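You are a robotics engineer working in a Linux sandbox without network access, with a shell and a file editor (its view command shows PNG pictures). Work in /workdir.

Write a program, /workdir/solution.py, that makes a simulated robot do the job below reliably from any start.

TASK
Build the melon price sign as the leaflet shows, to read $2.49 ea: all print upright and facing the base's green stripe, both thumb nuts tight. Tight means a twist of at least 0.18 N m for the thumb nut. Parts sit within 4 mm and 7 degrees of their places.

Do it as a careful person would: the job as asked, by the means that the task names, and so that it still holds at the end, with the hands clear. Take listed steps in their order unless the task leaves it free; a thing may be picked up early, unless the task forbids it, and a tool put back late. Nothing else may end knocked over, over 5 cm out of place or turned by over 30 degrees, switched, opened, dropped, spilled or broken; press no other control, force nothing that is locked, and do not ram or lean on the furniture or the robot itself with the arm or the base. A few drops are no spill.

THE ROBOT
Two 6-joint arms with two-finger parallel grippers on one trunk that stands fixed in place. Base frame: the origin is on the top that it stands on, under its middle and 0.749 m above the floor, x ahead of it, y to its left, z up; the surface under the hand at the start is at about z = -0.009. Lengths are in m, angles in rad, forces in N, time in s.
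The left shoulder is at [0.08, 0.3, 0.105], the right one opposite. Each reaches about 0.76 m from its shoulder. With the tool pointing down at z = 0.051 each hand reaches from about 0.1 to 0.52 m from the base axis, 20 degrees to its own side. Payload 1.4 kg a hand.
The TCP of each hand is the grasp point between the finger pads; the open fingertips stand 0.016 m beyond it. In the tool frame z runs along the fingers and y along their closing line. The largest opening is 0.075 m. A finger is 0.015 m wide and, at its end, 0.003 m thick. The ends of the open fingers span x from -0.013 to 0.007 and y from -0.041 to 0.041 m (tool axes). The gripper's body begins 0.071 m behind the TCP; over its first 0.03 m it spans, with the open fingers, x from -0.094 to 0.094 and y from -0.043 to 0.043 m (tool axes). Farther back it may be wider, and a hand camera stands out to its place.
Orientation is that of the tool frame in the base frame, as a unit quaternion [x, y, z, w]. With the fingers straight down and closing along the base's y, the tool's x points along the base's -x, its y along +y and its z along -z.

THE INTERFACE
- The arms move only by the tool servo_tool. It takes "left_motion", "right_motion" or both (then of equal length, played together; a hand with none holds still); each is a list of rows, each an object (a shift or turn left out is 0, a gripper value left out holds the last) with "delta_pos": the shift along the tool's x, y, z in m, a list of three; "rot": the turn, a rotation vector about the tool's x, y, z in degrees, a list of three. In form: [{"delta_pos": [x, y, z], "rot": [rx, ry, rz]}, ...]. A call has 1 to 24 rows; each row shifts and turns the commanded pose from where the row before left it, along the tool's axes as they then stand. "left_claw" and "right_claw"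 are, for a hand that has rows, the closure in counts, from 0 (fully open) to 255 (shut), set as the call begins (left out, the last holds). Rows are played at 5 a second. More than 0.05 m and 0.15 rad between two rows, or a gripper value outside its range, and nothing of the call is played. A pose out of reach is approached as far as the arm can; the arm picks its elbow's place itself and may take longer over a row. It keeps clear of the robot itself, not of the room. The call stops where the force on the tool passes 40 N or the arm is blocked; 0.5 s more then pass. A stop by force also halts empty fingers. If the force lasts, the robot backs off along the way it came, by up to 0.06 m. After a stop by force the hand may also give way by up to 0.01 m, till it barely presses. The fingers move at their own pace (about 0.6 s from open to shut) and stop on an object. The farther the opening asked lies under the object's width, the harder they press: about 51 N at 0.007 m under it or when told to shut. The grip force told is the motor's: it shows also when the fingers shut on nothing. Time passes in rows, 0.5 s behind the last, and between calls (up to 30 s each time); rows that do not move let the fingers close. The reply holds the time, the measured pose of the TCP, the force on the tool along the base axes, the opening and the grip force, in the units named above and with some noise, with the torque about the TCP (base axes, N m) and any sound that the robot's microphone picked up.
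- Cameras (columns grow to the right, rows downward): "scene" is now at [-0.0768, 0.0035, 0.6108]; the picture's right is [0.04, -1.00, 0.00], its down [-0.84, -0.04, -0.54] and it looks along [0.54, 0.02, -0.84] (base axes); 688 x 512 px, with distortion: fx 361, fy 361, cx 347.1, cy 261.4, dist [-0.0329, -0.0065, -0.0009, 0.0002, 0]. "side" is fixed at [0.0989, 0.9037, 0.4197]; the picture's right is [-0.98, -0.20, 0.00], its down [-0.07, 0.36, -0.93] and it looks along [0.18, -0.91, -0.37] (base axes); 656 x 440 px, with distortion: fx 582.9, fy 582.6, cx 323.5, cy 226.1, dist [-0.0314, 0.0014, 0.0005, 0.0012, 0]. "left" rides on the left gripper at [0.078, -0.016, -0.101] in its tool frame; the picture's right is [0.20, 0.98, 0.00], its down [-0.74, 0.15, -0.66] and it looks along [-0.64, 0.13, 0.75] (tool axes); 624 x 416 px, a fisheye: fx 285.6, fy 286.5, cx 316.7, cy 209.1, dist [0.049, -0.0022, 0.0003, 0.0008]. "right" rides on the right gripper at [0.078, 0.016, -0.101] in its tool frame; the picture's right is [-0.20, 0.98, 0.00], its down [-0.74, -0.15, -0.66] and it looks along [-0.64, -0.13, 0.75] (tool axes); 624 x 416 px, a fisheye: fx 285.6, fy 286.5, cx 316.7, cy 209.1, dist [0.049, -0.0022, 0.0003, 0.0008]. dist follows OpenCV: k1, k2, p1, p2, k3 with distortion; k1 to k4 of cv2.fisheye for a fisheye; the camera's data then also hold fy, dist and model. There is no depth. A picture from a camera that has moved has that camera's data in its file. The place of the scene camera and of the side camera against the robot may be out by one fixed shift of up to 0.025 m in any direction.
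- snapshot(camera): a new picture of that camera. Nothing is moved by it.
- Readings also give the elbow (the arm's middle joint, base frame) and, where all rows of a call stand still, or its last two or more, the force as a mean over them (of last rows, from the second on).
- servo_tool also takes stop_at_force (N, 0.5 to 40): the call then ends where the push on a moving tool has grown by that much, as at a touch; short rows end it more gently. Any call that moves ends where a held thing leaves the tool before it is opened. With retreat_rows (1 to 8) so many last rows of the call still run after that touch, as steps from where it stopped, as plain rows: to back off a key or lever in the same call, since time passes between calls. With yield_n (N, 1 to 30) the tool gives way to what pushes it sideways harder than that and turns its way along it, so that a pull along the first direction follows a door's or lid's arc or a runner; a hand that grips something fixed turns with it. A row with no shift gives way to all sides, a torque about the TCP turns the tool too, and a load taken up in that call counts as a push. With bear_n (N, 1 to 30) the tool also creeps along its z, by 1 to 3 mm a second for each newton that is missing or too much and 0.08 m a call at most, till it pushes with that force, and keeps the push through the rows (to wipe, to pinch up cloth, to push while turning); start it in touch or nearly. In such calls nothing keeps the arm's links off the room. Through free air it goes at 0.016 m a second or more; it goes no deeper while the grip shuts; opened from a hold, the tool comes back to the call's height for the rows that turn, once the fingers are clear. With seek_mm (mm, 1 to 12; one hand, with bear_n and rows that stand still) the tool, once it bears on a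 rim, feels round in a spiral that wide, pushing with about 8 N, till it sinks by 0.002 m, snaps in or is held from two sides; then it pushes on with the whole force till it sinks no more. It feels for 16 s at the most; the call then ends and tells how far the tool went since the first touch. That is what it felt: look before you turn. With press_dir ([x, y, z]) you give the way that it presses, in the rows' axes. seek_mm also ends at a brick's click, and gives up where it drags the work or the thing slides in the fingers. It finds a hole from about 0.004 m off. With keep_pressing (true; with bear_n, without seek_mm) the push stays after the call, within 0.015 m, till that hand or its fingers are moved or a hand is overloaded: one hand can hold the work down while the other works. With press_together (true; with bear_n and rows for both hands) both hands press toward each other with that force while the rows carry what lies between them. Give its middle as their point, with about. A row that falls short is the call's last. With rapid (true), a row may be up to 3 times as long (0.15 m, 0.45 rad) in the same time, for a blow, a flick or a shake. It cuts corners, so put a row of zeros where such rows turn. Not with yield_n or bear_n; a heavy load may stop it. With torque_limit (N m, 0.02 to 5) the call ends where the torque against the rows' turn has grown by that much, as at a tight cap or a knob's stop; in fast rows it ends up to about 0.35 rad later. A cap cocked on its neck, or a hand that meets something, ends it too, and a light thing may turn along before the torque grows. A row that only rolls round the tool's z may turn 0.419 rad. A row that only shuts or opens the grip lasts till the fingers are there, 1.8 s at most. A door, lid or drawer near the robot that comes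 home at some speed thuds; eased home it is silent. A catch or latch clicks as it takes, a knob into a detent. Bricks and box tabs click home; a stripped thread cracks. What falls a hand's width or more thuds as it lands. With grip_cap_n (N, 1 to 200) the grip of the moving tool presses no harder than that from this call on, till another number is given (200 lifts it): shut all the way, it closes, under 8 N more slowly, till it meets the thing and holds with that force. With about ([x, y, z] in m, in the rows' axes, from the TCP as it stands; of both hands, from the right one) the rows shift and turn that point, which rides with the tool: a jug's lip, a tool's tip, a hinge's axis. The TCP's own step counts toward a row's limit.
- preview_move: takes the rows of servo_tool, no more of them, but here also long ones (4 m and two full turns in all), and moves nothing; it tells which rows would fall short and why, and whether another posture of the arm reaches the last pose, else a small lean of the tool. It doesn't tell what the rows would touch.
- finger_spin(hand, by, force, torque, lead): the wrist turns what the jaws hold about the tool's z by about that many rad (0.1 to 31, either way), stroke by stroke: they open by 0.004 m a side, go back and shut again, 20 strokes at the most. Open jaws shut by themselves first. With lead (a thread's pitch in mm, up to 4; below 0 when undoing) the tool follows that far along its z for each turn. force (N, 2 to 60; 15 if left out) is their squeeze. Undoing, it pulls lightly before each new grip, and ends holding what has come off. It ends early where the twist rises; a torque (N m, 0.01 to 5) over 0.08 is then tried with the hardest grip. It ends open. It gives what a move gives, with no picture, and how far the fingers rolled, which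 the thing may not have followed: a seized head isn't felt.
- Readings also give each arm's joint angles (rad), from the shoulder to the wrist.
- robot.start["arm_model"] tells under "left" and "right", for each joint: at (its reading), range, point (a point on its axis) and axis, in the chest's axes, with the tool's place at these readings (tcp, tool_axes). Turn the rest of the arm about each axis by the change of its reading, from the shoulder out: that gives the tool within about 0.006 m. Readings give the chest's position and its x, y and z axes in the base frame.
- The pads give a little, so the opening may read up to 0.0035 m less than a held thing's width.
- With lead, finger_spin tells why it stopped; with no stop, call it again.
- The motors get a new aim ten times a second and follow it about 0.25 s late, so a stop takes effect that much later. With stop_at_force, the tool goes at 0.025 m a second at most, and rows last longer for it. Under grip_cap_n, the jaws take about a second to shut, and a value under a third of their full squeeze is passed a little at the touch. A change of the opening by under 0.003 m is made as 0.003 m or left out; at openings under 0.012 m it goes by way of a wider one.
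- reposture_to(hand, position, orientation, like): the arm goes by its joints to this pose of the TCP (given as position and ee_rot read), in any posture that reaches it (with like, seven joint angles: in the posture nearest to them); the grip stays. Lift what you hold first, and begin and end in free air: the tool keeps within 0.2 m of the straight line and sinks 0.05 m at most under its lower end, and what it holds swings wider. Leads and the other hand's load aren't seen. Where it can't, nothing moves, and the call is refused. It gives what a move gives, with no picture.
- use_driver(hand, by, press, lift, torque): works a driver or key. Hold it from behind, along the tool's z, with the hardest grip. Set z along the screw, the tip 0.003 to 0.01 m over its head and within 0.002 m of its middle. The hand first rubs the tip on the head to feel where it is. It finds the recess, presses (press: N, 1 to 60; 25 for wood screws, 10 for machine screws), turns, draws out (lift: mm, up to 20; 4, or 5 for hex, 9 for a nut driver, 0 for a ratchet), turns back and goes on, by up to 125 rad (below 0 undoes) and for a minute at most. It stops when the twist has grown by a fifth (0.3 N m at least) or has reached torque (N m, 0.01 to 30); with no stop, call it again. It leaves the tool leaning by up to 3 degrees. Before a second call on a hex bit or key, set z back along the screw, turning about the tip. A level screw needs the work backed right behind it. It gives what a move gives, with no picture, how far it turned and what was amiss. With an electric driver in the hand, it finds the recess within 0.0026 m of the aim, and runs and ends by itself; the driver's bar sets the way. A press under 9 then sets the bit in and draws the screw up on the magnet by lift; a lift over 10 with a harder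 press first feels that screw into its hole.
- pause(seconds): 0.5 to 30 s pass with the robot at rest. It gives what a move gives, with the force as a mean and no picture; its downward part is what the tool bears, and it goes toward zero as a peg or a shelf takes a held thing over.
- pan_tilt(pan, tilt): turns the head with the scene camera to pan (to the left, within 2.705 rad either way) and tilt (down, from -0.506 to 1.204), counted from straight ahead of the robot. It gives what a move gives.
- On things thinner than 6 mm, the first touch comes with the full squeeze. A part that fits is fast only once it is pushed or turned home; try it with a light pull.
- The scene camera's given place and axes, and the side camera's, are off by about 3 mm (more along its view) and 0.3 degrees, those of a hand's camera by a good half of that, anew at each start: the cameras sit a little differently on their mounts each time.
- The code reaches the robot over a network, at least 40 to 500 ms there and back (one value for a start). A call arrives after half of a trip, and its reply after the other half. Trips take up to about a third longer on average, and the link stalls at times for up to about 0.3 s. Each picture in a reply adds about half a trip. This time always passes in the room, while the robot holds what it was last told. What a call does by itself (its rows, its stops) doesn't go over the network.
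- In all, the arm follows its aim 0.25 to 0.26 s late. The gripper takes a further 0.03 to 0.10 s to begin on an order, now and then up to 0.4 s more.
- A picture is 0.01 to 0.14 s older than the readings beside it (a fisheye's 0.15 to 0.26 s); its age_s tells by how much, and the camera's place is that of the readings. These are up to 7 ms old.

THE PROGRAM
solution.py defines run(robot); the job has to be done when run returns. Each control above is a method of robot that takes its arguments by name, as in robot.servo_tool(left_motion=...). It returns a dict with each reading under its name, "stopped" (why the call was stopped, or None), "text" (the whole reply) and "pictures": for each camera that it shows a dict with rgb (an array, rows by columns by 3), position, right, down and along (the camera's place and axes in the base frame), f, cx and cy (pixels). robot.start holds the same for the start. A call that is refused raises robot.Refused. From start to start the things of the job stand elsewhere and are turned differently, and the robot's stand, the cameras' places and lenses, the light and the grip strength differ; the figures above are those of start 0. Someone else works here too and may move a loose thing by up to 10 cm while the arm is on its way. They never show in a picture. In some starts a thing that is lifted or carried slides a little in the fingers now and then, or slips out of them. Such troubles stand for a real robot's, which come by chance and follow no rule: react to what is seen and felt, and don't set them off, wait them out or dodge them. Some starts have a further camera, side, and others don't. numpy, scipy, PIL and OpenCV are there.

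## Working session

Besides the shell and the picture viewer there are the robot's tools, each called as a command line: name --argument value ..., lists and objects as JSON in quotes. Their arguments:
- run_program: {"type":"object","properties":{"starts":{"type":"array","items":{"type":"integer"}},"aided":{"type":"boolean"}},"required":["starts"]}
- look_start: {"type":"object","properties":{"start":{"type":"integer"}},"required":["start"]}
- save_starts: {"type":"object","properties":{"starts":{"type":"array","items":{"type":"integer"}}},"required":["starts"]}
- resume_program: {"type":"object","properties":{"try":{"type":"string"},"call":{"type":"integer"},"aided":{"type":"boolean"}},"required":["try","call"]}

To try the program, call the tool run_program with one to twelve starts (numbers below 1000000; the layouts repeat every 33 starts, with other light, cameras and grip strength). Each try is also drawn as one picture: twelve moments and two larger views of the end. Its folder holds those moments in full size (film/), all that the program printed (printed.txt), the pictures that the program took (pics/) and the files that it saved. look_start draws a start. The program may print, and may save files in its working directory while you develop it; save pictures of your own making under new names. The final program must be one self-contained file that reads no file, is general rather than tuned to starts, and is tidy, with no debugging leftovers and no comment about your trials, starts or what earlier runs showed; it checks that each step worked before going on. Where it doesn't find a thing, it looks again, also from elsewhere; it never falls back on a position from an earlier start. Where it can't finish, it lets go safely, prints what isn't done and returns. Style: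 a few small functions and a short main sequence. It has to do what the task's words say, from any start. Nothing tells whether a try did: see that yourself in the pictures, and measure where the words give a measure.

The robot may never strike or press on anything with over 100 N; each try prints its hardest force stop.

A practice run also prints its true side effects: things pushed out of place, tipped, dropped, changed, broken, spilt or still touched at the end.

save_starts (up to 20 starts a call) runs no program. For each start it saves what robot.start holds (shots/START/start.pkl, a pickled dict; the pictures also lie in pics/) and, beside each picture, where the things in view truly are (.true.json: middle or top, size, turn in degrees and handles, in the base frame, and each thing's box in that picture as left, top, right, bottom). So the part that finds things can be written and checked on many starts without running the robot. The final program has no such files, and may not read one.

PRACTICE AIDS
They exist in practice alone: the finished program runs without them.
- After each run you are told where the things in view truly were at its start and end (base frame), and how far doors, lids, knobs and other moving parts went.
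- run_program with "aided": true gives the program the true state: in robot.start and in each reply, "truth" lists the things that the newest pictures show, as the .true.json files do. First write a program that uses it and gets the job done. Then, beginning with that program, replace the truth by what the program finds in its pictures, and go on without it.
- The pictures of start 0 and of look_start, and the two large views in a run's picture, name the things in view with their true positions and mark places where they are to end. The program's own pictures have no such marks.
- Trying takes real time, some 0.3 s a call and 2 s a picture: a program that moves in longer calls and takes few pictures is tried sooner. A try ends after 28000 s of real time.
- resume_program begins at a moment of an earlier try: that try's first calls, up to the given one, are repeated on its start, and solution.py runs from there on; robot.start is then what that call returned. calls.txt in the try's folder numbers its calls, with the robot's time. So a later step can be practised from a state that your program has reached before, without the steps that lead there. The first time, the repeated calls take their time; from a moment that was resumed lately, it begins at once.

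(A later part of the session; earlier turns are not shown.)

```bash
cd /workdir && cat src/c_belief.py src/d_vision.py
```

```text
# ---------------------------------------------------------------- what is where

class Setback(Exception):
    """A step did not work out and may be tried again."""


class Belief:
    """One Gaussian over all uncertain numbers: arm calibration, lenses, poses of things."""

    def __init__(self):
        self.mean, self.cov = np.zeros(0), np.zeros((0, 0))

    def add(self, sigma):
        at = np.arange(len(sigma)) + len(self.mean)
        self.mean, self.cov = np.pad(self.mean, (0, len(at))), np.pad(self.cov, (0, len(at)))
        self.blur(at, np.diag(sigma))
        return at

    def root(self):
        return np.linalg.cholesky(self.cov + 1e-13 * np.eye(len(self.cov)))

    def blur(self, at, noise, keep=1.):
        """Lets the numbers fade to the share keep and adds the columns of noise as new doubt."""
        scale = np.ones(len(self.mean))
        scale[at] = keep
        self.mean, self.cov = self.mean * scale, self.cov * np.outer(scale, scale)
        self.cov[np.ix_(at, at)] += noise @ noise.T


def doubt(shifts, turns, frame=np.eye(4)):
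    """Pose noise in mm and degrees along the axes of a frame."""
    return adjoint(frame) * np.r_[np.multiply(shifts, [MM] * 3), np.multiply(turns, [PI / 180] * 3)]


class Frame:
    """An uncertain pose that rides on its parent."""

    def __init__(self, belief, parent, local, noise):
        self.belief, self.at = belief, belief.add([0] * 6)
        self.attach(parent, local, noise)

    def attach(self, parent, local, noise):
        self.parent, self.rest = parent, local
        self.belief.blur(self.at, noise, keep=0)

    def loosen(self, noise):
        self.belief.blur(self.at, noise)

    def local(self):
        return self.rest @ twist(self.belief.mean[self.at])

    def pose(self):
        return self.parent.pose() @ self.local() if self.parent else self.local()

    def sway(self):
        """The twist of this frame in the room per unit of each uncertain number."""
        J = self.parent.sway() if self.parent else np.zeros((6, len(self.belief.mean)))
        J[:, self.at] = adjoint(self.pose())
        return J


class Thing(Frame):
    def __init__(self, cell, name, shape, parent, local, noise):
        super().__init__(cell.belief, parent, local, noise)
        self.name, self.shape = name, shape
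        cell.things[name] = self

    def root(self):
        """The thing on the table or in a hand that carries this one."""
        return self.parent.root() if isinstance(self.parent, Thing) else self

    def middle(self):
        return (self.pose() @ [0, 0, self.shape.size[2] / 2, 1])[:3]

    def solids(self):
        """Its boxes as (pose, half size)."""
        boxes = self.shape.boxes
        return list(zip(self.pose() @ shift(*boxes[:, :3].T), boxes[:, 3:]))


AXES = [2, 1, 1, 1, 0, 2]
MASSES = np.array([[0, 0, 0, 0], [0, 0, .13, 1.24], [.12, 0, .055, .85], [.05, 0, -.055, .46],
                   [0, 0, 0, .35], [-.005, 0, -.04, .5]])
OFFSET = np.array([.005, .008, .009, .035, .03, .04])
WOBBLE = np.array([.0015, .0007, .0008, .0015, .0018, .002])
PLAY = np.array([.0027, .0002, 0, .0015, .0025, .0005])
SAG = np.array([0, .0007, .001, .008, .006, 0])
FRICTION = np.radians([.2, .5, .38, .3, .27, .28])
STILL = {'delta_pos': [0, 0, 0]}


class Arm:
    """One arm: its readings, its commanded pose, and the errors between readings and truth."""

    def __init__(self, cell, hand):
        self.cell, self.hand, belief, start = cell, hand, cell.belief, cell.robot.start
        self.foot = shift(.06, .3 * SIDE[hand])
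        self.stand = Frame(belief, None, self.foot @ turn('y', -.015), doubt([7, 3, 1.5], [.2, .4, .2]))
        self.at = belief.add(np.r_[OFFSET, WOBBLE, PLAY / 2, SAG / 2])
        belief.mean[self.at[12:]] = np.r_[PLAY, SAG]
        self.q, self.lash, self.bias = np.zeros((3, 6))
        self.read(start)
        self.aim = links(hand, self.q)[-1]
        self.camera = Frame(belief, self, inv(self.aim) @ camera_pose(start['pictures'][hand]),
                            doubt([1.3, 1.3, 2], .2))
        self.lens = belief.add([.003, .8, .8])

    def read(self, reply):
        a, s = reply[self.hand + '_joint angles'], SIDE[self.hand]
        frames = links(self.hand, np.array([-s * a[0], a[1], a[3], a[4], s * (a[5] - PI / 2), s * a[6]]))
        frames[-1][:3, 3] = reply[self.hand + '_position']
        step = joints_for(self.hand, frames[-1]) - self.q
        self.q = self.q + step
        self.opening = reply[self.hand + '_grip_width']
        self.torque = np.array(reply[self.hand + '_wrist_torque'])
        self.lash = np.clip(self.lash - step / .003, -1, 1)
        centres = np.array([apply(T, m[:3])[0] for T, m in zip(frames, MASSES)])
        load = np.array([np.cross(MASSES[j:, 3] @ (centres[j:] - frames[j][:3, 3]), -9.8 * UP)
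                         @ frames[j][:3, AXES[j]] for j in range(6)])
        self.bend = np.hstack([np.eye(6), np.eye(6), np.diag(np.clip(40 * load + self.lash, -1, 1)), np.diag(load)])
        self.wobble(min(1, norm(step) / .5))

    def wobble(self, share):
        """A move renews this share of the errors that differ from one posture to the next."""
        self.cell.belief.blur(self.at[6:12], np.diag(WOBBLE) * (share + .2 * (share > .002)) ** .5, (1 - share) ** .5)

    def miss(self):
        return self.bend @ self.cell.belief.mean[self.at]

    def frames(self, q):
        """True link frames at the readings q."""
        root = self.stand.pose() @ inv(self.foot)
        return [root @ T for T in links(self.hand, q + self.miss())]

    def joints(self, T):
        """Readings at which the tool truly is at T."""
        return joints_for(self.hand, self.foot @ inv(self.stand.pose()) @ T) - self.miss()

    def pose(self):
        return self.frames(self.q)[-1]

    def jacobian(self):
        return np.stack([adjoint(T)[:, 3 + k] for T, k in zip(self.frames(self.q), AXES)], 1)

    def sway(self):
        J = self.stand.sway()
        J[:, self.at] = self.jacobian() @ self.bend
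        return J

    def balls(self, q, opening):
        """Groups of (centres in the room, radii)."""
        frames = self.frames(q)
        return [(apply(frames[link], balls[:, :3]), balls[:, 3]) for link, balls in arm_balls(self.hand, opening)]

    def other(self):
        return next(arm for arm in self.cell.arms if arm is not self)

    def held(self):
        return next((thing for thing in self.cell.things.values() if thing.parent is self), None)

    def play(self, rows, **options):
        """Runs rows; returns why they were stopped, if they were."""
        for i in range(0, len(rows), 24):
            reply = self.cell.robot.servo_tool(**{self.hand + '_motion': rows[i:i + 24]}, **options)
            self.cell.read(reply)
            if reply['stopped']:
                self.aim = links(self.hand, self.q)[-1]
                return reply['stopped']

    def drive(self, path, pace=1., **options):
        """Commands straight joint moves through the points of a path."""
        rows = []
        for goal in path:
            begin = joints_for(self.hand, self.aim)
            probe = links(self.hand, np.linspace(begin, goal, 9))[-1]
            steps = np.array([untwist(step) for step in inv(probe[:-1]) @ probe[1:]])
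            count = 8 * max(norm(steps[:, :3], axis=1).max() / .04, norm(steps[:, 3:], axis=1).max() / .14) / pace
            for T in links(self.hand, np.linspace(begin, goal, int(count) + 2)[1:])[-1]:
                step, self.aim = untwist(inv(self.aim) @ T), T
                rows.append({'delta_pos': step[:3].tolist(), 'rot': np.degrees(step[3:]).tolist()})
            rows += [STILL] * int(count * pace > 1)
        stopped = self.play(rows, **options)
        if stopped:
            raise Setback(stopped)

    def grip(self, opening, wait=2):
        self.play([STILL] * wait, **{self.hand + '_claw': int(np.clip(round(255 * (1 - opening / .075)), 0, 255))})


class Cell:
    """The robot and all that is known of the table in front of it."""

    def __init__(self, robot):
        self.robot, self.belief, self.things = robot, Belief(), {}
        self.random = np.random.default_rng(0)
        self.table = Frame(self.belief, None, shift(z=-.006), doubt([0, 0, 4], 0))
        self.arms = [Arm(self, hand) for hand in SIDE]

    def read(self, reply):
        for arm in self.arms:
            arm.read(reply)

    def family(self, thing):
        return [other for other in self.things.values() if other.root() is thing.root()]


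# ---------------------------------------------------------------- measuring with edges

def camera_pose(picture):
    T = shift(*picture['position'])
    T[:3, :3] = Rotation.from_matrix(np.transpose([picture[k] for k in ('right', 'down', 'along')])).as_matrix()
    return T


def hidden(eye, points, thing, own):
    """Which points the thing hides from the eye; own marks those that lie on the thing itself."""
    found = np.zeros(len(points), bool)
    for T, half in thing.solids():
        origin, rays = (eye - T[:3, 3]) @ T[:3, :3], (points - eye) @ T[:3, :3] + 1e-12
        a, b = (-half + 2e-4 - origin) / rays, (half - 2e-4 - origin) / rays
        enter, leave = np.minimum(a, b).max(1), np.maximum(a, b).min(1)
        found |= (0 < enter) & (enter < leave) & (np.where(own, leave, enter) < 1)
    return found


class View:
    """What a hand's camera is expected to show from where it is now."""

    def __init__(self, arm):
        self.arm, self.cell = arm, arm.cell
        self.data = arm.cell.robot.start['pictures'][arm.hand]
        self.postures = [(other.q, other.bend) for other in self.cell.arms]
        self.covers = list(self.robot_covers())

    def __enter__(self):
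        """Within a with block the arms count as standing where they stood for this view."""
        now = [(other.q, other.bend) for other in self.cell.arms]
        for other, (other.q, other.bend) in zip(self.cell.arms, self.postures):
            other.wobble(1)
        self.postures = now
        return self

    def __exit__(self, *error):
        self.__enter__()

    def project(self, points):
        """Pixels of points given in the camera's frame."""
        zoom, dx, dy = self.cell.belief.mean[self.arm.lens]
        r = np.hypot(points[..., 0], points[..., 1]) + 1e-12
        angle = np.arctan2(r, points[..., 2])
        scale = self.data['f'] * (1 + zoom) * angle * np.polyval([*self.data['dist'][::-1], 1], angle ** 2) / r
        return points[..., :2] * scale[..., None] + [self.data['cx'] + dx, self.data['cy'] + dy]

    def rays(self, pixels):
        """Directions in the camera's frame in which the pixels look."""
        offsets, table = (pixels - [self.data['cx'], self.data['cy']]) / self.data['f'], np.linspace(0, 1.4, 100)
        r = norm(offsets, axis=1) + 1e-9
        angle = np.interp(r, table * np.polyval([*self.data['dist'][::-1], 1], table ** 2), table)
        return np.c_[offsets * (np.sin(angle) / r)[:, None], np.cos(angle)]

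    def robot_covers(self):
        """For the lens rim and each piece of the robot: the pixels it covers, and its bounding planes on the near side."""
        rim = np.ones(self.data['rgb'].shape[:2], np.uint8)
        cv2.circle(rim, (round(self.data['cx']), round(self.data['cy'])), round(1.14 * self.data['f']), 0, -1)
        rim[[0, -1]] = rim[:, [0, -1]] = 1
        yield rim, np.zeros((0, 3)), np.zeros(0)
        for arm in self.cell.arms:
            frames = inv(self.arm.camera.pose()) @ arm.frames(arm.q)
            for link, balls in arm_balls(arm.hand, arm.opening):
                points = apply(frames[link], (balls[:, None, :3] + balls[:, None, 3:] * SPHERE).reshape(-1, 3))
                normals = SPHERE @ frames[link][:3, :3].T
                bounds = (points @ normals.T).max(0)
                points = points[points[:, 2] > np.maximum(.3 * norm(points, axis=1), .035)]
                if len(points) > 2:
                    hull = cv2.convexHull(self.project(points).round().astype(np.int32))
                    cover = cv2.polylines(cv2.fillConvexPoly(np.zeros_like(rim), hull, 1), [hull], True, 1, 4)
                    yield cover, normals[bounds < 0], bounds[bounds < 0]

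    def pixels(self, points):
        """Pixels of points of the room, and whether the robot leaves them in sight."""
        local = apply(inv(self.arm.camera.pose()), points)
        pixels, seen = self.project(local), np.ones(local.shape[:-1], bool)
        index = np.clip(pixels, 0, np.array(self.data['rgb'].shape[1::-1]) - 1).astype(int)
        for cover, normals, bounds in self.covers:
            covered = seen & (cover[index[..., 1], index[..., 0]] > 0)
            seen[covered] = (local[covered] @ normals.T > bounds - .001).any(1)
        return pixels, seen

    def edges(self, things):
        """Visible edge samples: pixel, normal, kind, edge number, owner, pixel shift per uncertain number."""
        camera, camera_sway, found = self.arm.camera.pose(), self.arm.camera.sway(), []
        to_camera, eye = inv(camera), camera[:3, 3]
        for owner, thing in enumerate(things):
            T, edges = thing.pose(), thing.shape.edges
            points = apply(T, edges[:, :3])
            facing = (edges[:, 6:12].reshape(-1, 2, 3) @ ((eye - points) @ T[:3, :3])[..., None])[..., 0] > 0
            pixels, keep = self.pixels(points)
            keep &= facing.any(1) & ~(facing.all(1) & (edges[:, 12] == ROUND))
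            along = self.project(apply(to_camera @ T, edges[:, :3] + edges[:, 3:6])) - pixels
            length = norm(along, axis=1) + 1e-9
            keep &= np.diff(np.floor(np.cumsum(np.minimum(length / (2 if thing.parent in self.cell.arms else 4), 1) * keep)), prepend=0) > 0
            points, pixels, normals = points[keep], pixels[keep], (along[:, ::-1] * [-1, 1] / length[:, None])[keep]
            nudged = self.project(apply(to_camera, points[:, None] + 1e-5 * np.eye(3))) - pixels[:, None]
            slope = (nudged @ normals[..., None])[..., 0] / 1e-5
            H = np.c_[slope, np.cross(points, slope)] @ (thing.sway() - camera_sway)
            H[:, self.arm.lens] = np.c_[((pixels - [self.data['cx'], self.data['cy']]) * normals).sum(1), normals]
            found.append(np.c_[points, pixels, normals, edges[keep, 12:], np.full(len(H), owner), H])
        found = np.vstack(found)
        for thing in self.cell.things.values():
            if len(found):
                found = found[~hidden(eye, found[:, :3], thing, thing in things and found[:, 9] == things.index(thing))]
        return found[:, 3:5], found[:, 5:7], *found[:, 7:10].T.astype(int), found[:, 10:]


SPHERE = np.array([p / norm(p) for p in itertools.product((-1, 0, 1), repeat=3) if any(p)])


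def best_fit(A, offsets, weights, starts, widths):
    """Soft matching of predicted edges to candidate offsets from many starts; returns the best."""
    for width in widths:
        pull = weights * np.exp(-.5 * ((offsets - (starts @ A.T)[..., None]) / width) ** 2)
        total = pull.sum(2) + .15
        trust, target = 1 - .15 / total, (pull * offsets).sum(2) / total
        stiffness = max(2 * width, 1) ** 2 * np.eye(A.shape[1]) + (A.T * trust[:, None]) @ A
        starts = np.linalg.solve(stiffness, (target @ A)[..., None])[..., 0]
    best = np.argmax(np.log(total).sum(1) - (starts ** 2).sum(1))
    return starts[best], trust[best], target[best] / (trust[best] + 1e-9)


class Photo(View):
    """A new picture of a hand's camera."""

    def __init__(self, arm):
        arm.cell.read(arm.cell.robot.pause(seconds=.5))
        super().__init__(arm)
        self.rgb = arm.cell.robot.snapshot(camera=arm.hand)['pictures'][arm.hand]['rgb']
        self.light = cv2.GaussianBlur(255 * (self.rgb.astype(np.float32) / 255) ** 2.2, (0, 0), .6)
        self.expected, self.found = collections.Counter(), collections.Counter()

    def contrasts(self, pixels, normals, kinds, reach):
        """Offsets and weights of the strongest steps in colour along each normal."""
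        steps = np.arange(-reach - 1.5, reach + 1.6, .5)
        lines = pixels[:, None] + steps[:, None] * normals[:, None]
        side = normals[:, None, ::-1] * [1, -1]
        colour = np.mean([cv2.remap(self.light, (lines + k * side).astype(np.float32), None, cv2.INTER_LINEAR,
                                    borderMode=cv2.BORDER_REPLICATE) for k in range(-2, 3)], 0)
        change = colour[:, 2:] - colour[:, :-2]
        size = np.sqrt((change ** 2).mean(2)) * ((kinds[:, None] != HOLE) | (change.sum(2) > 0))
        a, b, c = size[:, :-2], size[:, 1:-1], size[:, 2:]
        strength = ((b > a) & (b >= c)) * b / np.sqrt(colour[:, 2:-2].mean(2) + 20)
        offsets = steps[2:-2] + np.clip(.25 * (a - c) / np.minimum(a - 2 * b + c, -1e-6), -1, 1)
        best = np.arange(len(pixels))[:, None], np.argsort(-strength, 1)[:, :6 if reach > 5 else 2]
        return offsets[best], strength[best] ** 3 / (strength[best] ** 3 + .027)

    def match(self, things, least=.55):
        """Fits the edges of things to the picture; the belief keeps the fit if enough of them are there."""
        belief = self.cell.belief
        pixels, normals, kinds, numbers, owners, H = self.edges(things)
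        if len(H) < 10:
            return 0
        prior, root = belief.mean, belief.root()
        widest = min(36, 3 * np.percentile(norm(H @ root, axis=1), 90) + 3)
        z = np.zeros(len(prior))
        for stage, reach in enumerate([r for r in (widest, widest / 4, widest / 10) if r > 2.5] + [2]):
            if stage:
                belief.mean = prior + root @ z
                pixels, normals, kinds, numbers, owners, H = self.edges(things)
                belief.mean = prior
                if len(H) < 10:
                    return 0
            A = H @ root
            offsets, weights = self.contrasts(pixels, normals, kinds, reach)
            offsets += (A @ z)[:, None]
            some = slice(None, None, 1 + len(A) // 250 * (reach > 4))
            power, modes = (part[..., -24:] for part in np.linalg.eigh(A.T @ A / len(A)))
            scatter = self.cell.random.normal(size=(80 if reach > 10 else 25 if reach > 4 else 1, 24))
            scatter[0] = 0
            starts = z @ modes + scatter / np.sqrt(1 + bool(stage) * np.abs(power) * (4 / reach) ** 2)
            widths = np.geomspace(max(reach / 4.5, .8), max(reach / 24, .7), 8 if reach > 4 else 4)
            fit, trust, target = best_fit(A[some] @ modes, offsets[some], weights[some], starts, widths)
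            z = modes @ fit
        for owner, thing in enumerate(things):
            self.expected[thing], self.found[thing] = np.sum(owners == owner), np.sum(trust[owners == owner] > .5)
        share = np.mean(trust > .5)
        if share > least:
            weight = trust / (.2 + .06 * np.bincount(numbers, trust)[numbers])
            spread = inv(np.eye(len(z)) + A.T * weight @ A)
            belief.mean, belief.cov = prior + root @ spread @ (A.T * weight @ target), root @ spread @ root.T
        return share

    def share(self, thing):
        return self.found[thing] / max(self.expected[thing], 10)

    def match_loosely(self, thing, things, noise):
        """Like match, but lets the thing have moved by the noise where that explains clearly more edges."""
        belief, outcomes = self.cell.belief, []
        prior = belief.mean, belief.cov
        for handicap in (0, 3):
            belief.mean, belief.cov = prior
            thing.loosen(noise * bool(handicap))
            share = self.match(things)
            count = sum(self.expected[t] for t in things)
            missing = (1 - share + .04 * handicap) * count + handicap
            if not handicap or (share > .6 and count > .7 * outcomes[0][1]):
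                outcomes.append((missing, count, belief.mean, belief.cov, self.expected.copy(), self.found.copy()))
            if share > .85 or count < 25:
                break
        _, _, belief.mean, belief.cov, self.expected, self.found = min(outcomes, key=lambda outcome: outcome[0])
        if len(outcomes) > 1 and outcomes[1][0] < outcomes[0][0]:
            note('   moved', thing.name, np.array([o[:2] for o in outcomes]).ravel(), 1000 * (belief.mean - prior[0])[thing.at])

    def match_all(self):
        roots = [thing for thing in self.cell.things.values() if thing.root() is thing]
        sizes = {thing: len(self.edges(self.cell.family(thing))[0]) for thing in roots}
        for thing in sorted(filter(sizes.get, roots), key=sizes.get, reverse=True):
            if thing.parent in self.cell.arms:
                self.match_loosely(thing, [thing], doubt([3, .2, 3], [.7, 4, .7], inv(thing.local())))
            else:
                thing.loosen(doubt([.2, .2, 0], [0, 0, .03]))
                self.match_loosely(thing, self.cell.family(thing), doubt([4, 4, 0], [0, 0, 2]))
        return self


def look(arm):
    """Takes a picture and corrects the belief with all known things that it shows."""
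    return Photo(arm).match_all()


def common_spots(photos):
    """Spots seen in two pictures: the numbers of both pictures and the two rays."""
    sift, matcher, spots, pairs = cv2.SIFT_create(1200, contrastThreshold=.02), cv2.BFMatcher(), [], []
    for photo in photos:
        keys, looks = sift.detectAndCompute(photo.rgb, 1 - np.max([cover for cover, *_ in photo.covers], 0))
        spots.append((photo.rays(np.reshape([key.pt for key in keys], (-1, 2))), looks))
    for (i, (rays, looks)), (j, (other_rays, other_looks)) in itertools.combinations(enumerate(spots), 2):
        if min(len(rays), len(other_rays)) > 2:
            forth, back = ({a.queryIdx: a.trainIdx for a, b in matcher.knnMatch(*two, 2) if a.distance < .72 * b.distance}
                           for two in ((looks, other_looks), (other_looks, looks)))
            found = [np.r_[i, j, rays[a], other_rays[b]] for a, b in forth.items()
                     if back.get(b) == a and rays[a] @ other_rays[b] < .9999]
            pairs += found[::1 + len(found) // 40]
    pairs = np.reshape(pairs, (-1, 8))
    return pairs[:, :2].T.astype(int), np.array([pairs[:, 2:5], pairs[:, 5:]])


def align_cameras(photos):
    """Corrects the calibration of the arms so that the rays to a spot from different pictures meet."""
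    belief, (numbers, rays) = photos[0].cell.belief, common_spots(photos)
    prior, root = belief.mean, belief.root()
    z = np.zeros(len(prior))
    for width in np.geomspace(.08, .005, 16):
        poses, sways = [], []
        for photo in photos:
            with photo:
                poses.append(photo.arm.camera.pose())
                sways.append(photo.arm.camera.sway() @ root)
        poses, sways = np.array(poses)[numbers], np.array(sways)[numbers]
        (a, b), eyes = (poses[..., :3, :3] @ rays[..., None])[..., 0], poses[..., :3, 3]
        moments = np.cross(eyes, [a, b])
        scale = norm(np.cross(eyes[1] - eyes[0], [a, b]), axis=(0, 2))
        miss = (a * moments[1] + b * moments[0]).sum(1) / scale
        slope = np.c_[np.cross(b, a), np.cross(moments[1], a) + np.cross(b, moments[0])] / scale[:, None]
        A = (slope[:, None] @ (sways[1] - sways[0]))[:, 0]
        weight = 1e4 / (1 + (miss / width) ** 4)
        spread = inv(np.eye(len(z)) + A.T * weight @ A)
        z = spread @ (A.T * weight @ (A @ z - miss))
        belief.mean = prior + root @ z
    belief.cov = root @ spread @ root.T
```

```bash
cd /workdir && cat src/e_motion.py src/f_plan.py
```

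```text
# ---------------------------------------------------------------- moving without touching

PARK = np.array([0, -.6, 1.45, 1.48, 0, 0])
ESCAPE = np.array([.025, .06, .12])
MAST = np.vstack([beads((0, 0, 10), (0, 0, 50), 58, 2), beads((-5, 0, 110), (-130, 0, 600), 35, 10)])


class Room:
    """All that an arm must keep clear of. Spared things are left out; postures are those of the other arm."""

    def __init__(self, arm, spared=(), postures=None):
        self.arm, self.load, cell = arm, arm.held(), arm.cell
        solids = [(cell.table.pose() @ shift(z=-.1), np.array([2, 2, .1]))]
        solids += [(other.foot, np.array([.04, .1, .002])) for other in cell.arms]
        solids += [s for thing in cell.things.values() if thing not in (self.load, *spared) for s in thing.solids()]
        self.poses, self.halves = inv([T for T, _ in solids]), np.array([half for _, half in solids])
        other = arm.other()
        groups = other.balls(other.q, 0)[:1]
        groups += [group for q in ([other.q] if postures is None else postures) for group in other.balls(q, other.opening)]
        self.posts = np.vstack([MAST, np.column_stack(joined(groups))])

    def gaps(self, centres, radii):
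        """Clearance of each ball from the surroundings."""
        gap = ball_gaps(centres, radii, self.posts[:, :3], self.posts[:, 3])
        points = np.ascontiguousarray(centres.reshape(-1, 3).T)
        for T, half in zip(self.poses, self.halves):
            outside = np.maximum(np.abs(T[:3, :3] @ points + T[:3, 3:]) - half[:, None], 0)
            gap = np.minimum(gap, np.sqrt((outside ** 2).sum(0)).reshape(gap.shape) - radii)
        return gap

    def check(self, q, opening, loaded=False):
        """Centres and clearances of the arm's balls, for a list of readings q."""
        groups = self.arm.balls(q, opening)
        if loaded and self.load:
            points = self.load.shape.points
            groups.append((apply(self.arm.frames(q)[-1] @ self.load.local(), points), np.full(len(points), .002)))
        (centres, radii), outer = joined(groups[1:]), joined(groups[4:])
        gap = self.gaps(centres, radii)
        own = gap[:, -len(outer[1]):]
        np.minimum(own, ball_gaps(*outer, *joined(groups[:3])) + .005, out=own)
        return centres, gap

    def clearance(self, q, opening, loaded=False):
        return self.check(q, opening, loaded)[1].min(1) if len(q) else np.zeros(0)


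def joined(groups):
    return np.concatenate([c for c, _ in groups], -2), np.concatenate([r for _, r in groups])


def ball_gaps(centres, radii, others, other_radii):
    square = ((centres ** 2).sum(-1)[..., None] + (others ** 2).sum(-1)[..., None, :]
              - 2 * centres @ np.swapaxes(others, -1, -2))
    return (np.sqrt(np.abs(square)) - other_radii).min(-1) - radii


def route(arm, goal):
    """A joint path to the goal that keeps a margin, which may shrink only toward its two ends."""
    room, random = Room(arm), arm.cell.random
    end_centres, end_gaps = room.check(np.array([arm.q, goal]), arm.opening, True)

    def free(a, b):
        for step in (.2, .025):
            centres, gaps = room.check(np.linspace(a, b, int(np.abs(b - a).max() / step) + 3), arm.opening, True)
            away = norm(centres[:, None] - end_centres, axis=-1)
            if (gaps < np.minimum(margin, (.7 * end_gaps - .001 + .15 * away).min(1))).any():
                return False
        return True

    margin = .025
    if free(arm.q, goal):
        return [goal]
    trees = [[[arm.q]], [[goal]]]
    for tree in trees:
        T = arm.frames(tree[0][0])[-1]
        for way_out in (T @ shift(z=-ESCAPE), shift(z=ESCAPE) @ T, T @ shift(ESCAPE, 0, -ESCAPE), T @ shift(-ESCAPE, 0, -ESCAPE)):
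            path = tree[0]
            for via in np.clip(arm.joints(way_out), LOW, HIGH):
                if free(path[-1], via):
                    path = path + [via]
                    tree.append(path)
    for attempt in range(500):
        margin, boldness = .025 - attempt * 3e-5, min(1, .15 + attempt / 80)
        via = arm.q + np.clip(random.uniform(-.3, 1.3), 0, 1) * (goal - arm.q)
        via[1:5] += random.uniform(0, boldness) * (PARK - via)[1:5]
        via = np.clip(via + random.normal(0, .4 * boldness * random.random(), 6), LOW + .03, HIGH - .03)
        reached = []
        for tree in trees:
            nearest = sorted(tree, key=lambda path: norm(path[-1] - via))[:3]
            reached.append(next((path + [via] for path in nearest if free(path[-1], via)), None))
            tree += filter(None, reached[-1:])
        if all(reached):
            rest, path = reached[0] + reached[1][-2::-1], []
            while len(rest) > 1:
                rest = rest[next(k for k in range(len(rest) - 1, 0, -1) if k == 1 or free(rest[0], rest[k])):]
                path.append(rest[0])
            return path
    return []


def follow(arm, path):
    arm.bias *= .3
    arm.drive(path[:-1] + [np.clip(path[-1] + lead(arm, path[-1] - [arm.q, *path][-2]), LOW, HIGH)])


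def travel(arm, q):
    path = route(arm, np.clip(q, LOW, HIGH))
    if not path:
        raise Setback(f'no free way for the {arm.hand} arm')
    follow(arm, path)


def lead(arm, step):
    """How far the command must run ahead for the joints to make this step against their friction."""
    return FRICTION * np.clip(step / .002, -1, 1) + arm.bias


def make_way(arm, postures):
    """Parks the arm high up and clear of the postures that the other arm is going to take."""
    parks = PARK + np.outer([0, .5, 1, -.5, 1.4], [SIDE[arm.hand], 0, 0, 0, 0, 0])
    parks[:, 5] = 0 if arm.held() else arm.q[5]
    theirs = joined([group for q in postures for group in arm.other().balls(q, .075)])
    room = np.minimum(ball_gaps(*joined(arm.balls(parks, .075)[2:]), *theirs).min(1), .09)
    best = parks[np.argmax(room - (Room(arm, postures=[]).clearance(parks, .075) < .03))]
    if np.abs(arm.q - best).max() > .1:
        travel(arm, best)


def open_to(arm, opening):
    """Sets the opening of the empty hand, after withdrawing it if something is near the fingers."""
    if min(Room(arm).clearance(arm.q[None], w)[0] for w in np.linspace(arm.opening, opening, 4)) < .005:
        make_way(arm, [arm.other().q])
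    if abs(arm.opening - opening) > .002:
        arm.grip(opening, wait=2)


def steer(arm, T, pace=.4):
    """Moves the tool in a straight line to a pose close by."""
    move, ahead = untwist(inv(arm.pose()) @ T), lead(arm, arm.joints(T) - arm.q)
    shares = np.linspace(0, 1, int(max(norm(move[:3]) / .015, norm(move[3:]) / .13)) + 2)[1:]
    arm.drive([np.clip(arm.joints(arm.pose() @ twist(move * u)) + ahead, LOW, HIGH) for u in shares], pace)


def learn(arm, T, gain=.4):
    """Remembers by how much the joints fell short of the tool pose T."""
    arm.bias = np.clip(arm.bias + gain * (arm.joints(T) - arm.q), -.015, .015)


def settle(arm, target, tolerance=.001, tries=4):
    """Steers until the tool is at the pose that target() gives."""
    for _ in range(tries):
        error = untwist(inv(arm.pose()) @ target())
        if norm(error[:3]) + .03 * norm(error[3:]) < tolerance:
            break
        steer(arm, target())
        learn(arm, target())


# ---------------------------------------------------------------- choosing grasps

PAD = shift(z=.009)
STANDOFFS = np.array([PAD @ shift(z=-back) @ turn('y', lean) @ inv(PAD)
                      for back in (.04, .03, .02) for lean in (0, -.15, .15, -.3, .3)] + [shift(z=-.012)])
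STANDOFF = STANDOFFS[0]
LIFT = .035
SPARE = .018
GRIP_SPOTS = {
    TILE: [(0, 54, 0), (-7, 55, .4), (7, 55, .4), (0, 34, 1), (0, 17, 1)],
    POST: [(0, 125, .2), (0, 95, 0), (0, 60, .2), (0, 25, 1)],
    STRIP: [(x, z, .5 * (x == 0) + (z > 11)) for x in (-45, 0, 45) for z in (11, 15)] + [(-85, 12, 2), (85, 12, 2)],
    PANEL: [(x, z, .5 * (x == 0) + (z > 26)) for x in (-45, 0, 45) for z in (26, 37)],
    BAR: [(0, 10.5, 0), (0, 13, .3), (-50, 12, .8), (50, 12, .8), (-85, 12, 3), (85, 12, 3)],
    NUT: [(0, 11, 0), (0, 13, .2)],
    MELON: [(0, 28, 0), (0, 35, .3), (0, 20, .3), (-20, 34, 1), (20, 34, 1), (0, 12, 1)],
    STAR: [(0, 40, 0), (-15, 40, .7), (15, 40, .7), (0, 52, .3), (0, 24, .3), (0, 13, 1)]}


def grasps_of(shape):
    """Tool poses in the part's frame, with the gripped width and a cost for each."""
    faces = [(np.eye(4), shape.size[1])]
    faces += [(turn('z', PI / 2), shape.size[0])] * (shape is POST)
    faces += [(turn('z', a), shape.size[0]) for a in np.radians(range(20, 180, 20))] * (shape is NUT)
    found = [(shift(z=z * MM) @ face @ shift(x * MM) @ turn('z', flip) @ turn('y', tilt) @ DOWN @ inv(PAD), width, cost)
             for x, z, cost in GRIP_SPOTS[shape] for face, width in faces for flip in (0, PI)
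             for tilt in np.radians(np.r_[-45:46:5, 52.5:100:7.5, -52.5:-100:-7.5, 120:241:20])]
    poses, widths, costs = map(np.array, zip(*found))
    body = np.vstack([balls for link, balls in arm_balls('left', 0)[:-4] if link == 6])
    outside = np.abs(apply(poses, body[:, :3])[:, :, None] - shape.boxes[:, :3]) - shape.boxes[:, 3:]
    fits = (norm(np.maximum(outside, 0), axis=-1).min(-1) - body[:, 3]).min(-1) > .004
    return poses[fits], widths[fits], costs[fits]


def strain(room, stages):
    """Cost of each grasp from joint limits and clearance over stages (tool poses, openings); inf if it can't be."""
    joints = [room.arm.joints(tools) for tools, _ in stages]
    spare = np.min([slack(q) for q in joints], 0)
    cost = np.where(spare > .025, (np.maximum(.2 - spare, 0) / .1) ** 2, np.inf)
    cost += (np.maximum(np.abs(joints[0][:, 4]) - .8, 0) / .4) ** 2 + (np.maximum(.8 - joints[0][:, 2], 0) / .3) ** 2
    gap = np.full(len(cost), .008)
    for q, (_, openings) in zip(joints, stages):
        for opening in np.unique(openings):
            some = np.isfinite(cost) & (openings == opening) & (gap > .001)
            gap[some] = np.minimum(gap[some], room.clearance(q[some], opening))
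    return np.where(gap > .001, cost + ((.008 - gap) / .004) ** 2, np.inf)


def handling_cost(arm, part, way, poses, widths):
    """Cost of each grasp for taking the part along a way of poses, the last of which is a wish only."""
    room, tools = Room(arm, [part], postures=[]), way[0] @ poses
    stages = [(T @ poses, widths) for T in way[:-1]] + [(tools @ T, widths + SPARE) for T in (np.eye(4), STANDOFFS[-1])]
    wishes = [(way[-1] @ poses, widths), (tools @ STANDOFF, widths + SPARE)]
    return strain(room, stages) + np.minimum(strain(room, wishes), 6) / 2 + np.arccos(np.clip(-tools[:, 2, 2], -1, 1)) ** 2


def first_possible(arm, tools):
    """The number of the first tool pose that the arm can take, else of the last."""
    q = arm.joints(tools[:-1])
    return np.argmax(np.r_[(slack(q) > .02) & (Room(arm).clearance(q, arm.opening) > .002), True])


def above(arm, T, low, high):
    """The tool pose T raised as far as the arm can within the limits."""
    tools = shift(z=np.linspace(high, low, 8)) @ T
    return tools[first_possible(arm, tools)]


def meeting_places(cell):
    """Poses between the arms at which a part might change hands."""
    places = shift(*cell.random.uniform([.24, -.08, .2], [.4, .08, .38], (700, 3)).T)
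    places[:, :3, :3] = Rotation.random(700, random_state=1).as_matrix()
    return places


def hand_over_costs(arms, poses, widths, places):
    """Cost of a hand-over between each left and each right grasp, and the joint slack of each at each place."""
    hands, spare = [], []
    for arm, tools, width in zip(arms, poses, widths):
        balls = np.array([np.vstack([b for link, b in arm_balls(arm.hand, w + .004) if link == 6]) for w in width])
        hands.append((apply(tools, balls[..., :3]), balls[0, :, 3] + .25 * np.maximum(-balls[0, :, 2], 0)))
        q = arm.joints(places @ tools[:, None])
        spare.append(np.minimum(slack(q), np.minimum(1.4 - np.abs(q[..., 4]), q[..., 2] - .5)))
    gap = np.array([ball_gaps(*hands[1], centres, hands[0][1]).min(1) for centres in hands[0][0]])
    chances = (spare[0] > .2).astype(float) @ (spare[1] > .2).T
    cost = 7 + (np.maximum(.02 - gap, 0) / .007) ** 2 + 10 / (chances + 1)
    return np.where((gap > .005) & (chances > 3), cost, np.inf), spare


def plan(cell, job):
    """The cheapest chain of (arm, grasp, width) from where the part is to its seat; it also chooses job.turn."""
    part, (poses, widths, costs) = job.part, grasps_of(job.part.shape)
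    holder = part.parent if part.parent in cell.arms else None
    if holder:
        poses, widths, costs = np.r_[poses, [inv(part.local())]], np.r_[widths, holder.opening], np.r_[costs, 0]
    begin, finish, way_up = [], [], shift(z=np.array([0, .022 if part.shape is POST else .015, LIFT])) @ part.pose()
    for arm in cell.arms:
        finish.append([handling_cost(arm, part, job.way() @ turn('z', a), poses, widths) + costs for a in job.turns])
        begin.append(np.r_[np.full(len(poses) - 1, np.inf), 0 if arm is holder else np.inf] if holder else
                     handling_cost(arm, part, way_up, poses, widths) + costs)
    begin, turns, finish = np.array(begin), np.argmin(finish, 1), np.min(finish, 1)
    cost, chain = (begin + finish).min(), [np.unravel_index(np.argmin(begin + finish), begin.shape)]
    for allowance in (7, 18, 20, 24, 30) * (part.shape is not NUT):
        if cost > begin.min() + finish.min() + allowance:
            cost, chain = min((cost, chain), chain_of_hands(cell, poses, widths, begin, finish, job.chain))
    if part.shape in (NUT, BAR) and cost > begin.min() + finish.min() + 25 * (1 + job.relays):
        side, k = np.unravel_index(np.argmin(begin), begin.shape)
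        return [(cell.arms[side], poses[k], widths[k]), cell.table]
    if not np.isfinite(cost):
        raise Setback(f'no grasp for the {part.name}')
    job.turn, job.chain = job.turns[turns[chain[-1]]], [k for _, k in chain[1:]]
    return [(cell.arms[side], poses[k], widths[k]) for side, k in chain]


def chain_of_hands(cell, poses, widths, begin, finish, favourites):
    """Shortest way over hand-overs among some of the grasps; returns its cost and a list of (side, grasp number)."""
    chosen = [np.unique([*np.argsort(begin[side])[:60], *np.argsort(finish[side])[:60], *favourites,
                         *cell.random.choice(len(poses), 90)]) for side in (0, 1)]
    across = hand_over_costs(cell.arms, [poses[k] for k in chosen], [widths[k] for k in chosen], meeting_places(cell))[0]
    nodes = [(side, k) for side in (0, 1) for k in chosen[side]]
    steps, n = np.full((len(nodes),) * 2, np.inf), len(across)
    steps[:n, n:], steps[n:, :n] = across, across.T
    last = to_go = np.array([finish[node] for node in nodes])
    for _ in range(3):
        to_go = np.minimum(to_go, (steps + to_go).min(1))
    chain = [np.argmin([begin[node] for node in nodes] + to_go)]
    while to_go[chain[-1]] < last[chain[-1]]:
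        chain.append(np.argmin(steps[chain[-1]] + to_go))
    return begin[nodes[chain[0]]] + to_go[chain[0]], [nodes[i] for i in chain]


def viewpoints(arm, focus, postures=None, distances=(.14, .4)):
    """Readings at which the arm is well clear and its camera has the point in view."""
    random, count = arm.cell.random, 9000
    cameras = np.tile(np.eye(4), (count, 1, 1))
    cameras[:, :3, :3] = Rotation.from_quat(random.normal(size=(count, 4))).as_matrix()
    aside = turn('y', random.uniform(-.6, .6, count)) @ turn('x', random.uniform(-.5, -.1, count))
    q = arm.joints(shift(*focus) @ cameras @ shift(z=-random.uniform(*distances, count)) @ aside @ inv(arm.camera.local()))
    q = q[(slack(q) > .08) & (np.abs(q[:, 4]) < 1.2) & (q[:, 2] > .5)]
    return q[Room(arm, postures=postures).clearance(q, .075) > .025]


def doubt_after(arm, q, things, wanted):
    """Variance left in the wanted combinations of numbers after a picture of things from the readings q."""
    here, arm.q = arm.q, q
    *_, numbers, _, H = View(arm).edges(things)
    arm.q = here
    cov = 9 * arm.cell.belief.cov + 1e-7 * np.eye(H.shape[1])
    information = inv(cov) + H.T / (.2 + .06 * np.bincount(numbers)[numbers]) @ H
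    return np.trace(wanted @ np.linalg.solve(information, wanted.T))


def take_view(arm, things, focus, wanted, postures=None):
    """Moves the empty hand to where its camera tells most about the wanted numbers, if it can get there."""
    choices = viewpoints(arm, focus, postures)
    eyes = (arm.frames(choices)[-1] @ arm.camera.local())[:, :3, 3] - focus
    choices = choices[eyes[:, 2] > .3 * norm(eyes, axis=1)][:60]
    open_to(arm, .075)
    for q in sorted(choices, key=lambda q: doubt_after(arm, q, things, wanted))[:4]:
        path = route(arm, q)
        if path:
            follow(arm, path)
            return True
    return False


def point_sway(frame, point):
    """How a point of the room that rides on the frame shifts with the uncertain numbers."""
    return (adjoint(shift(*-point)) @ frame.sway())[:3]
```

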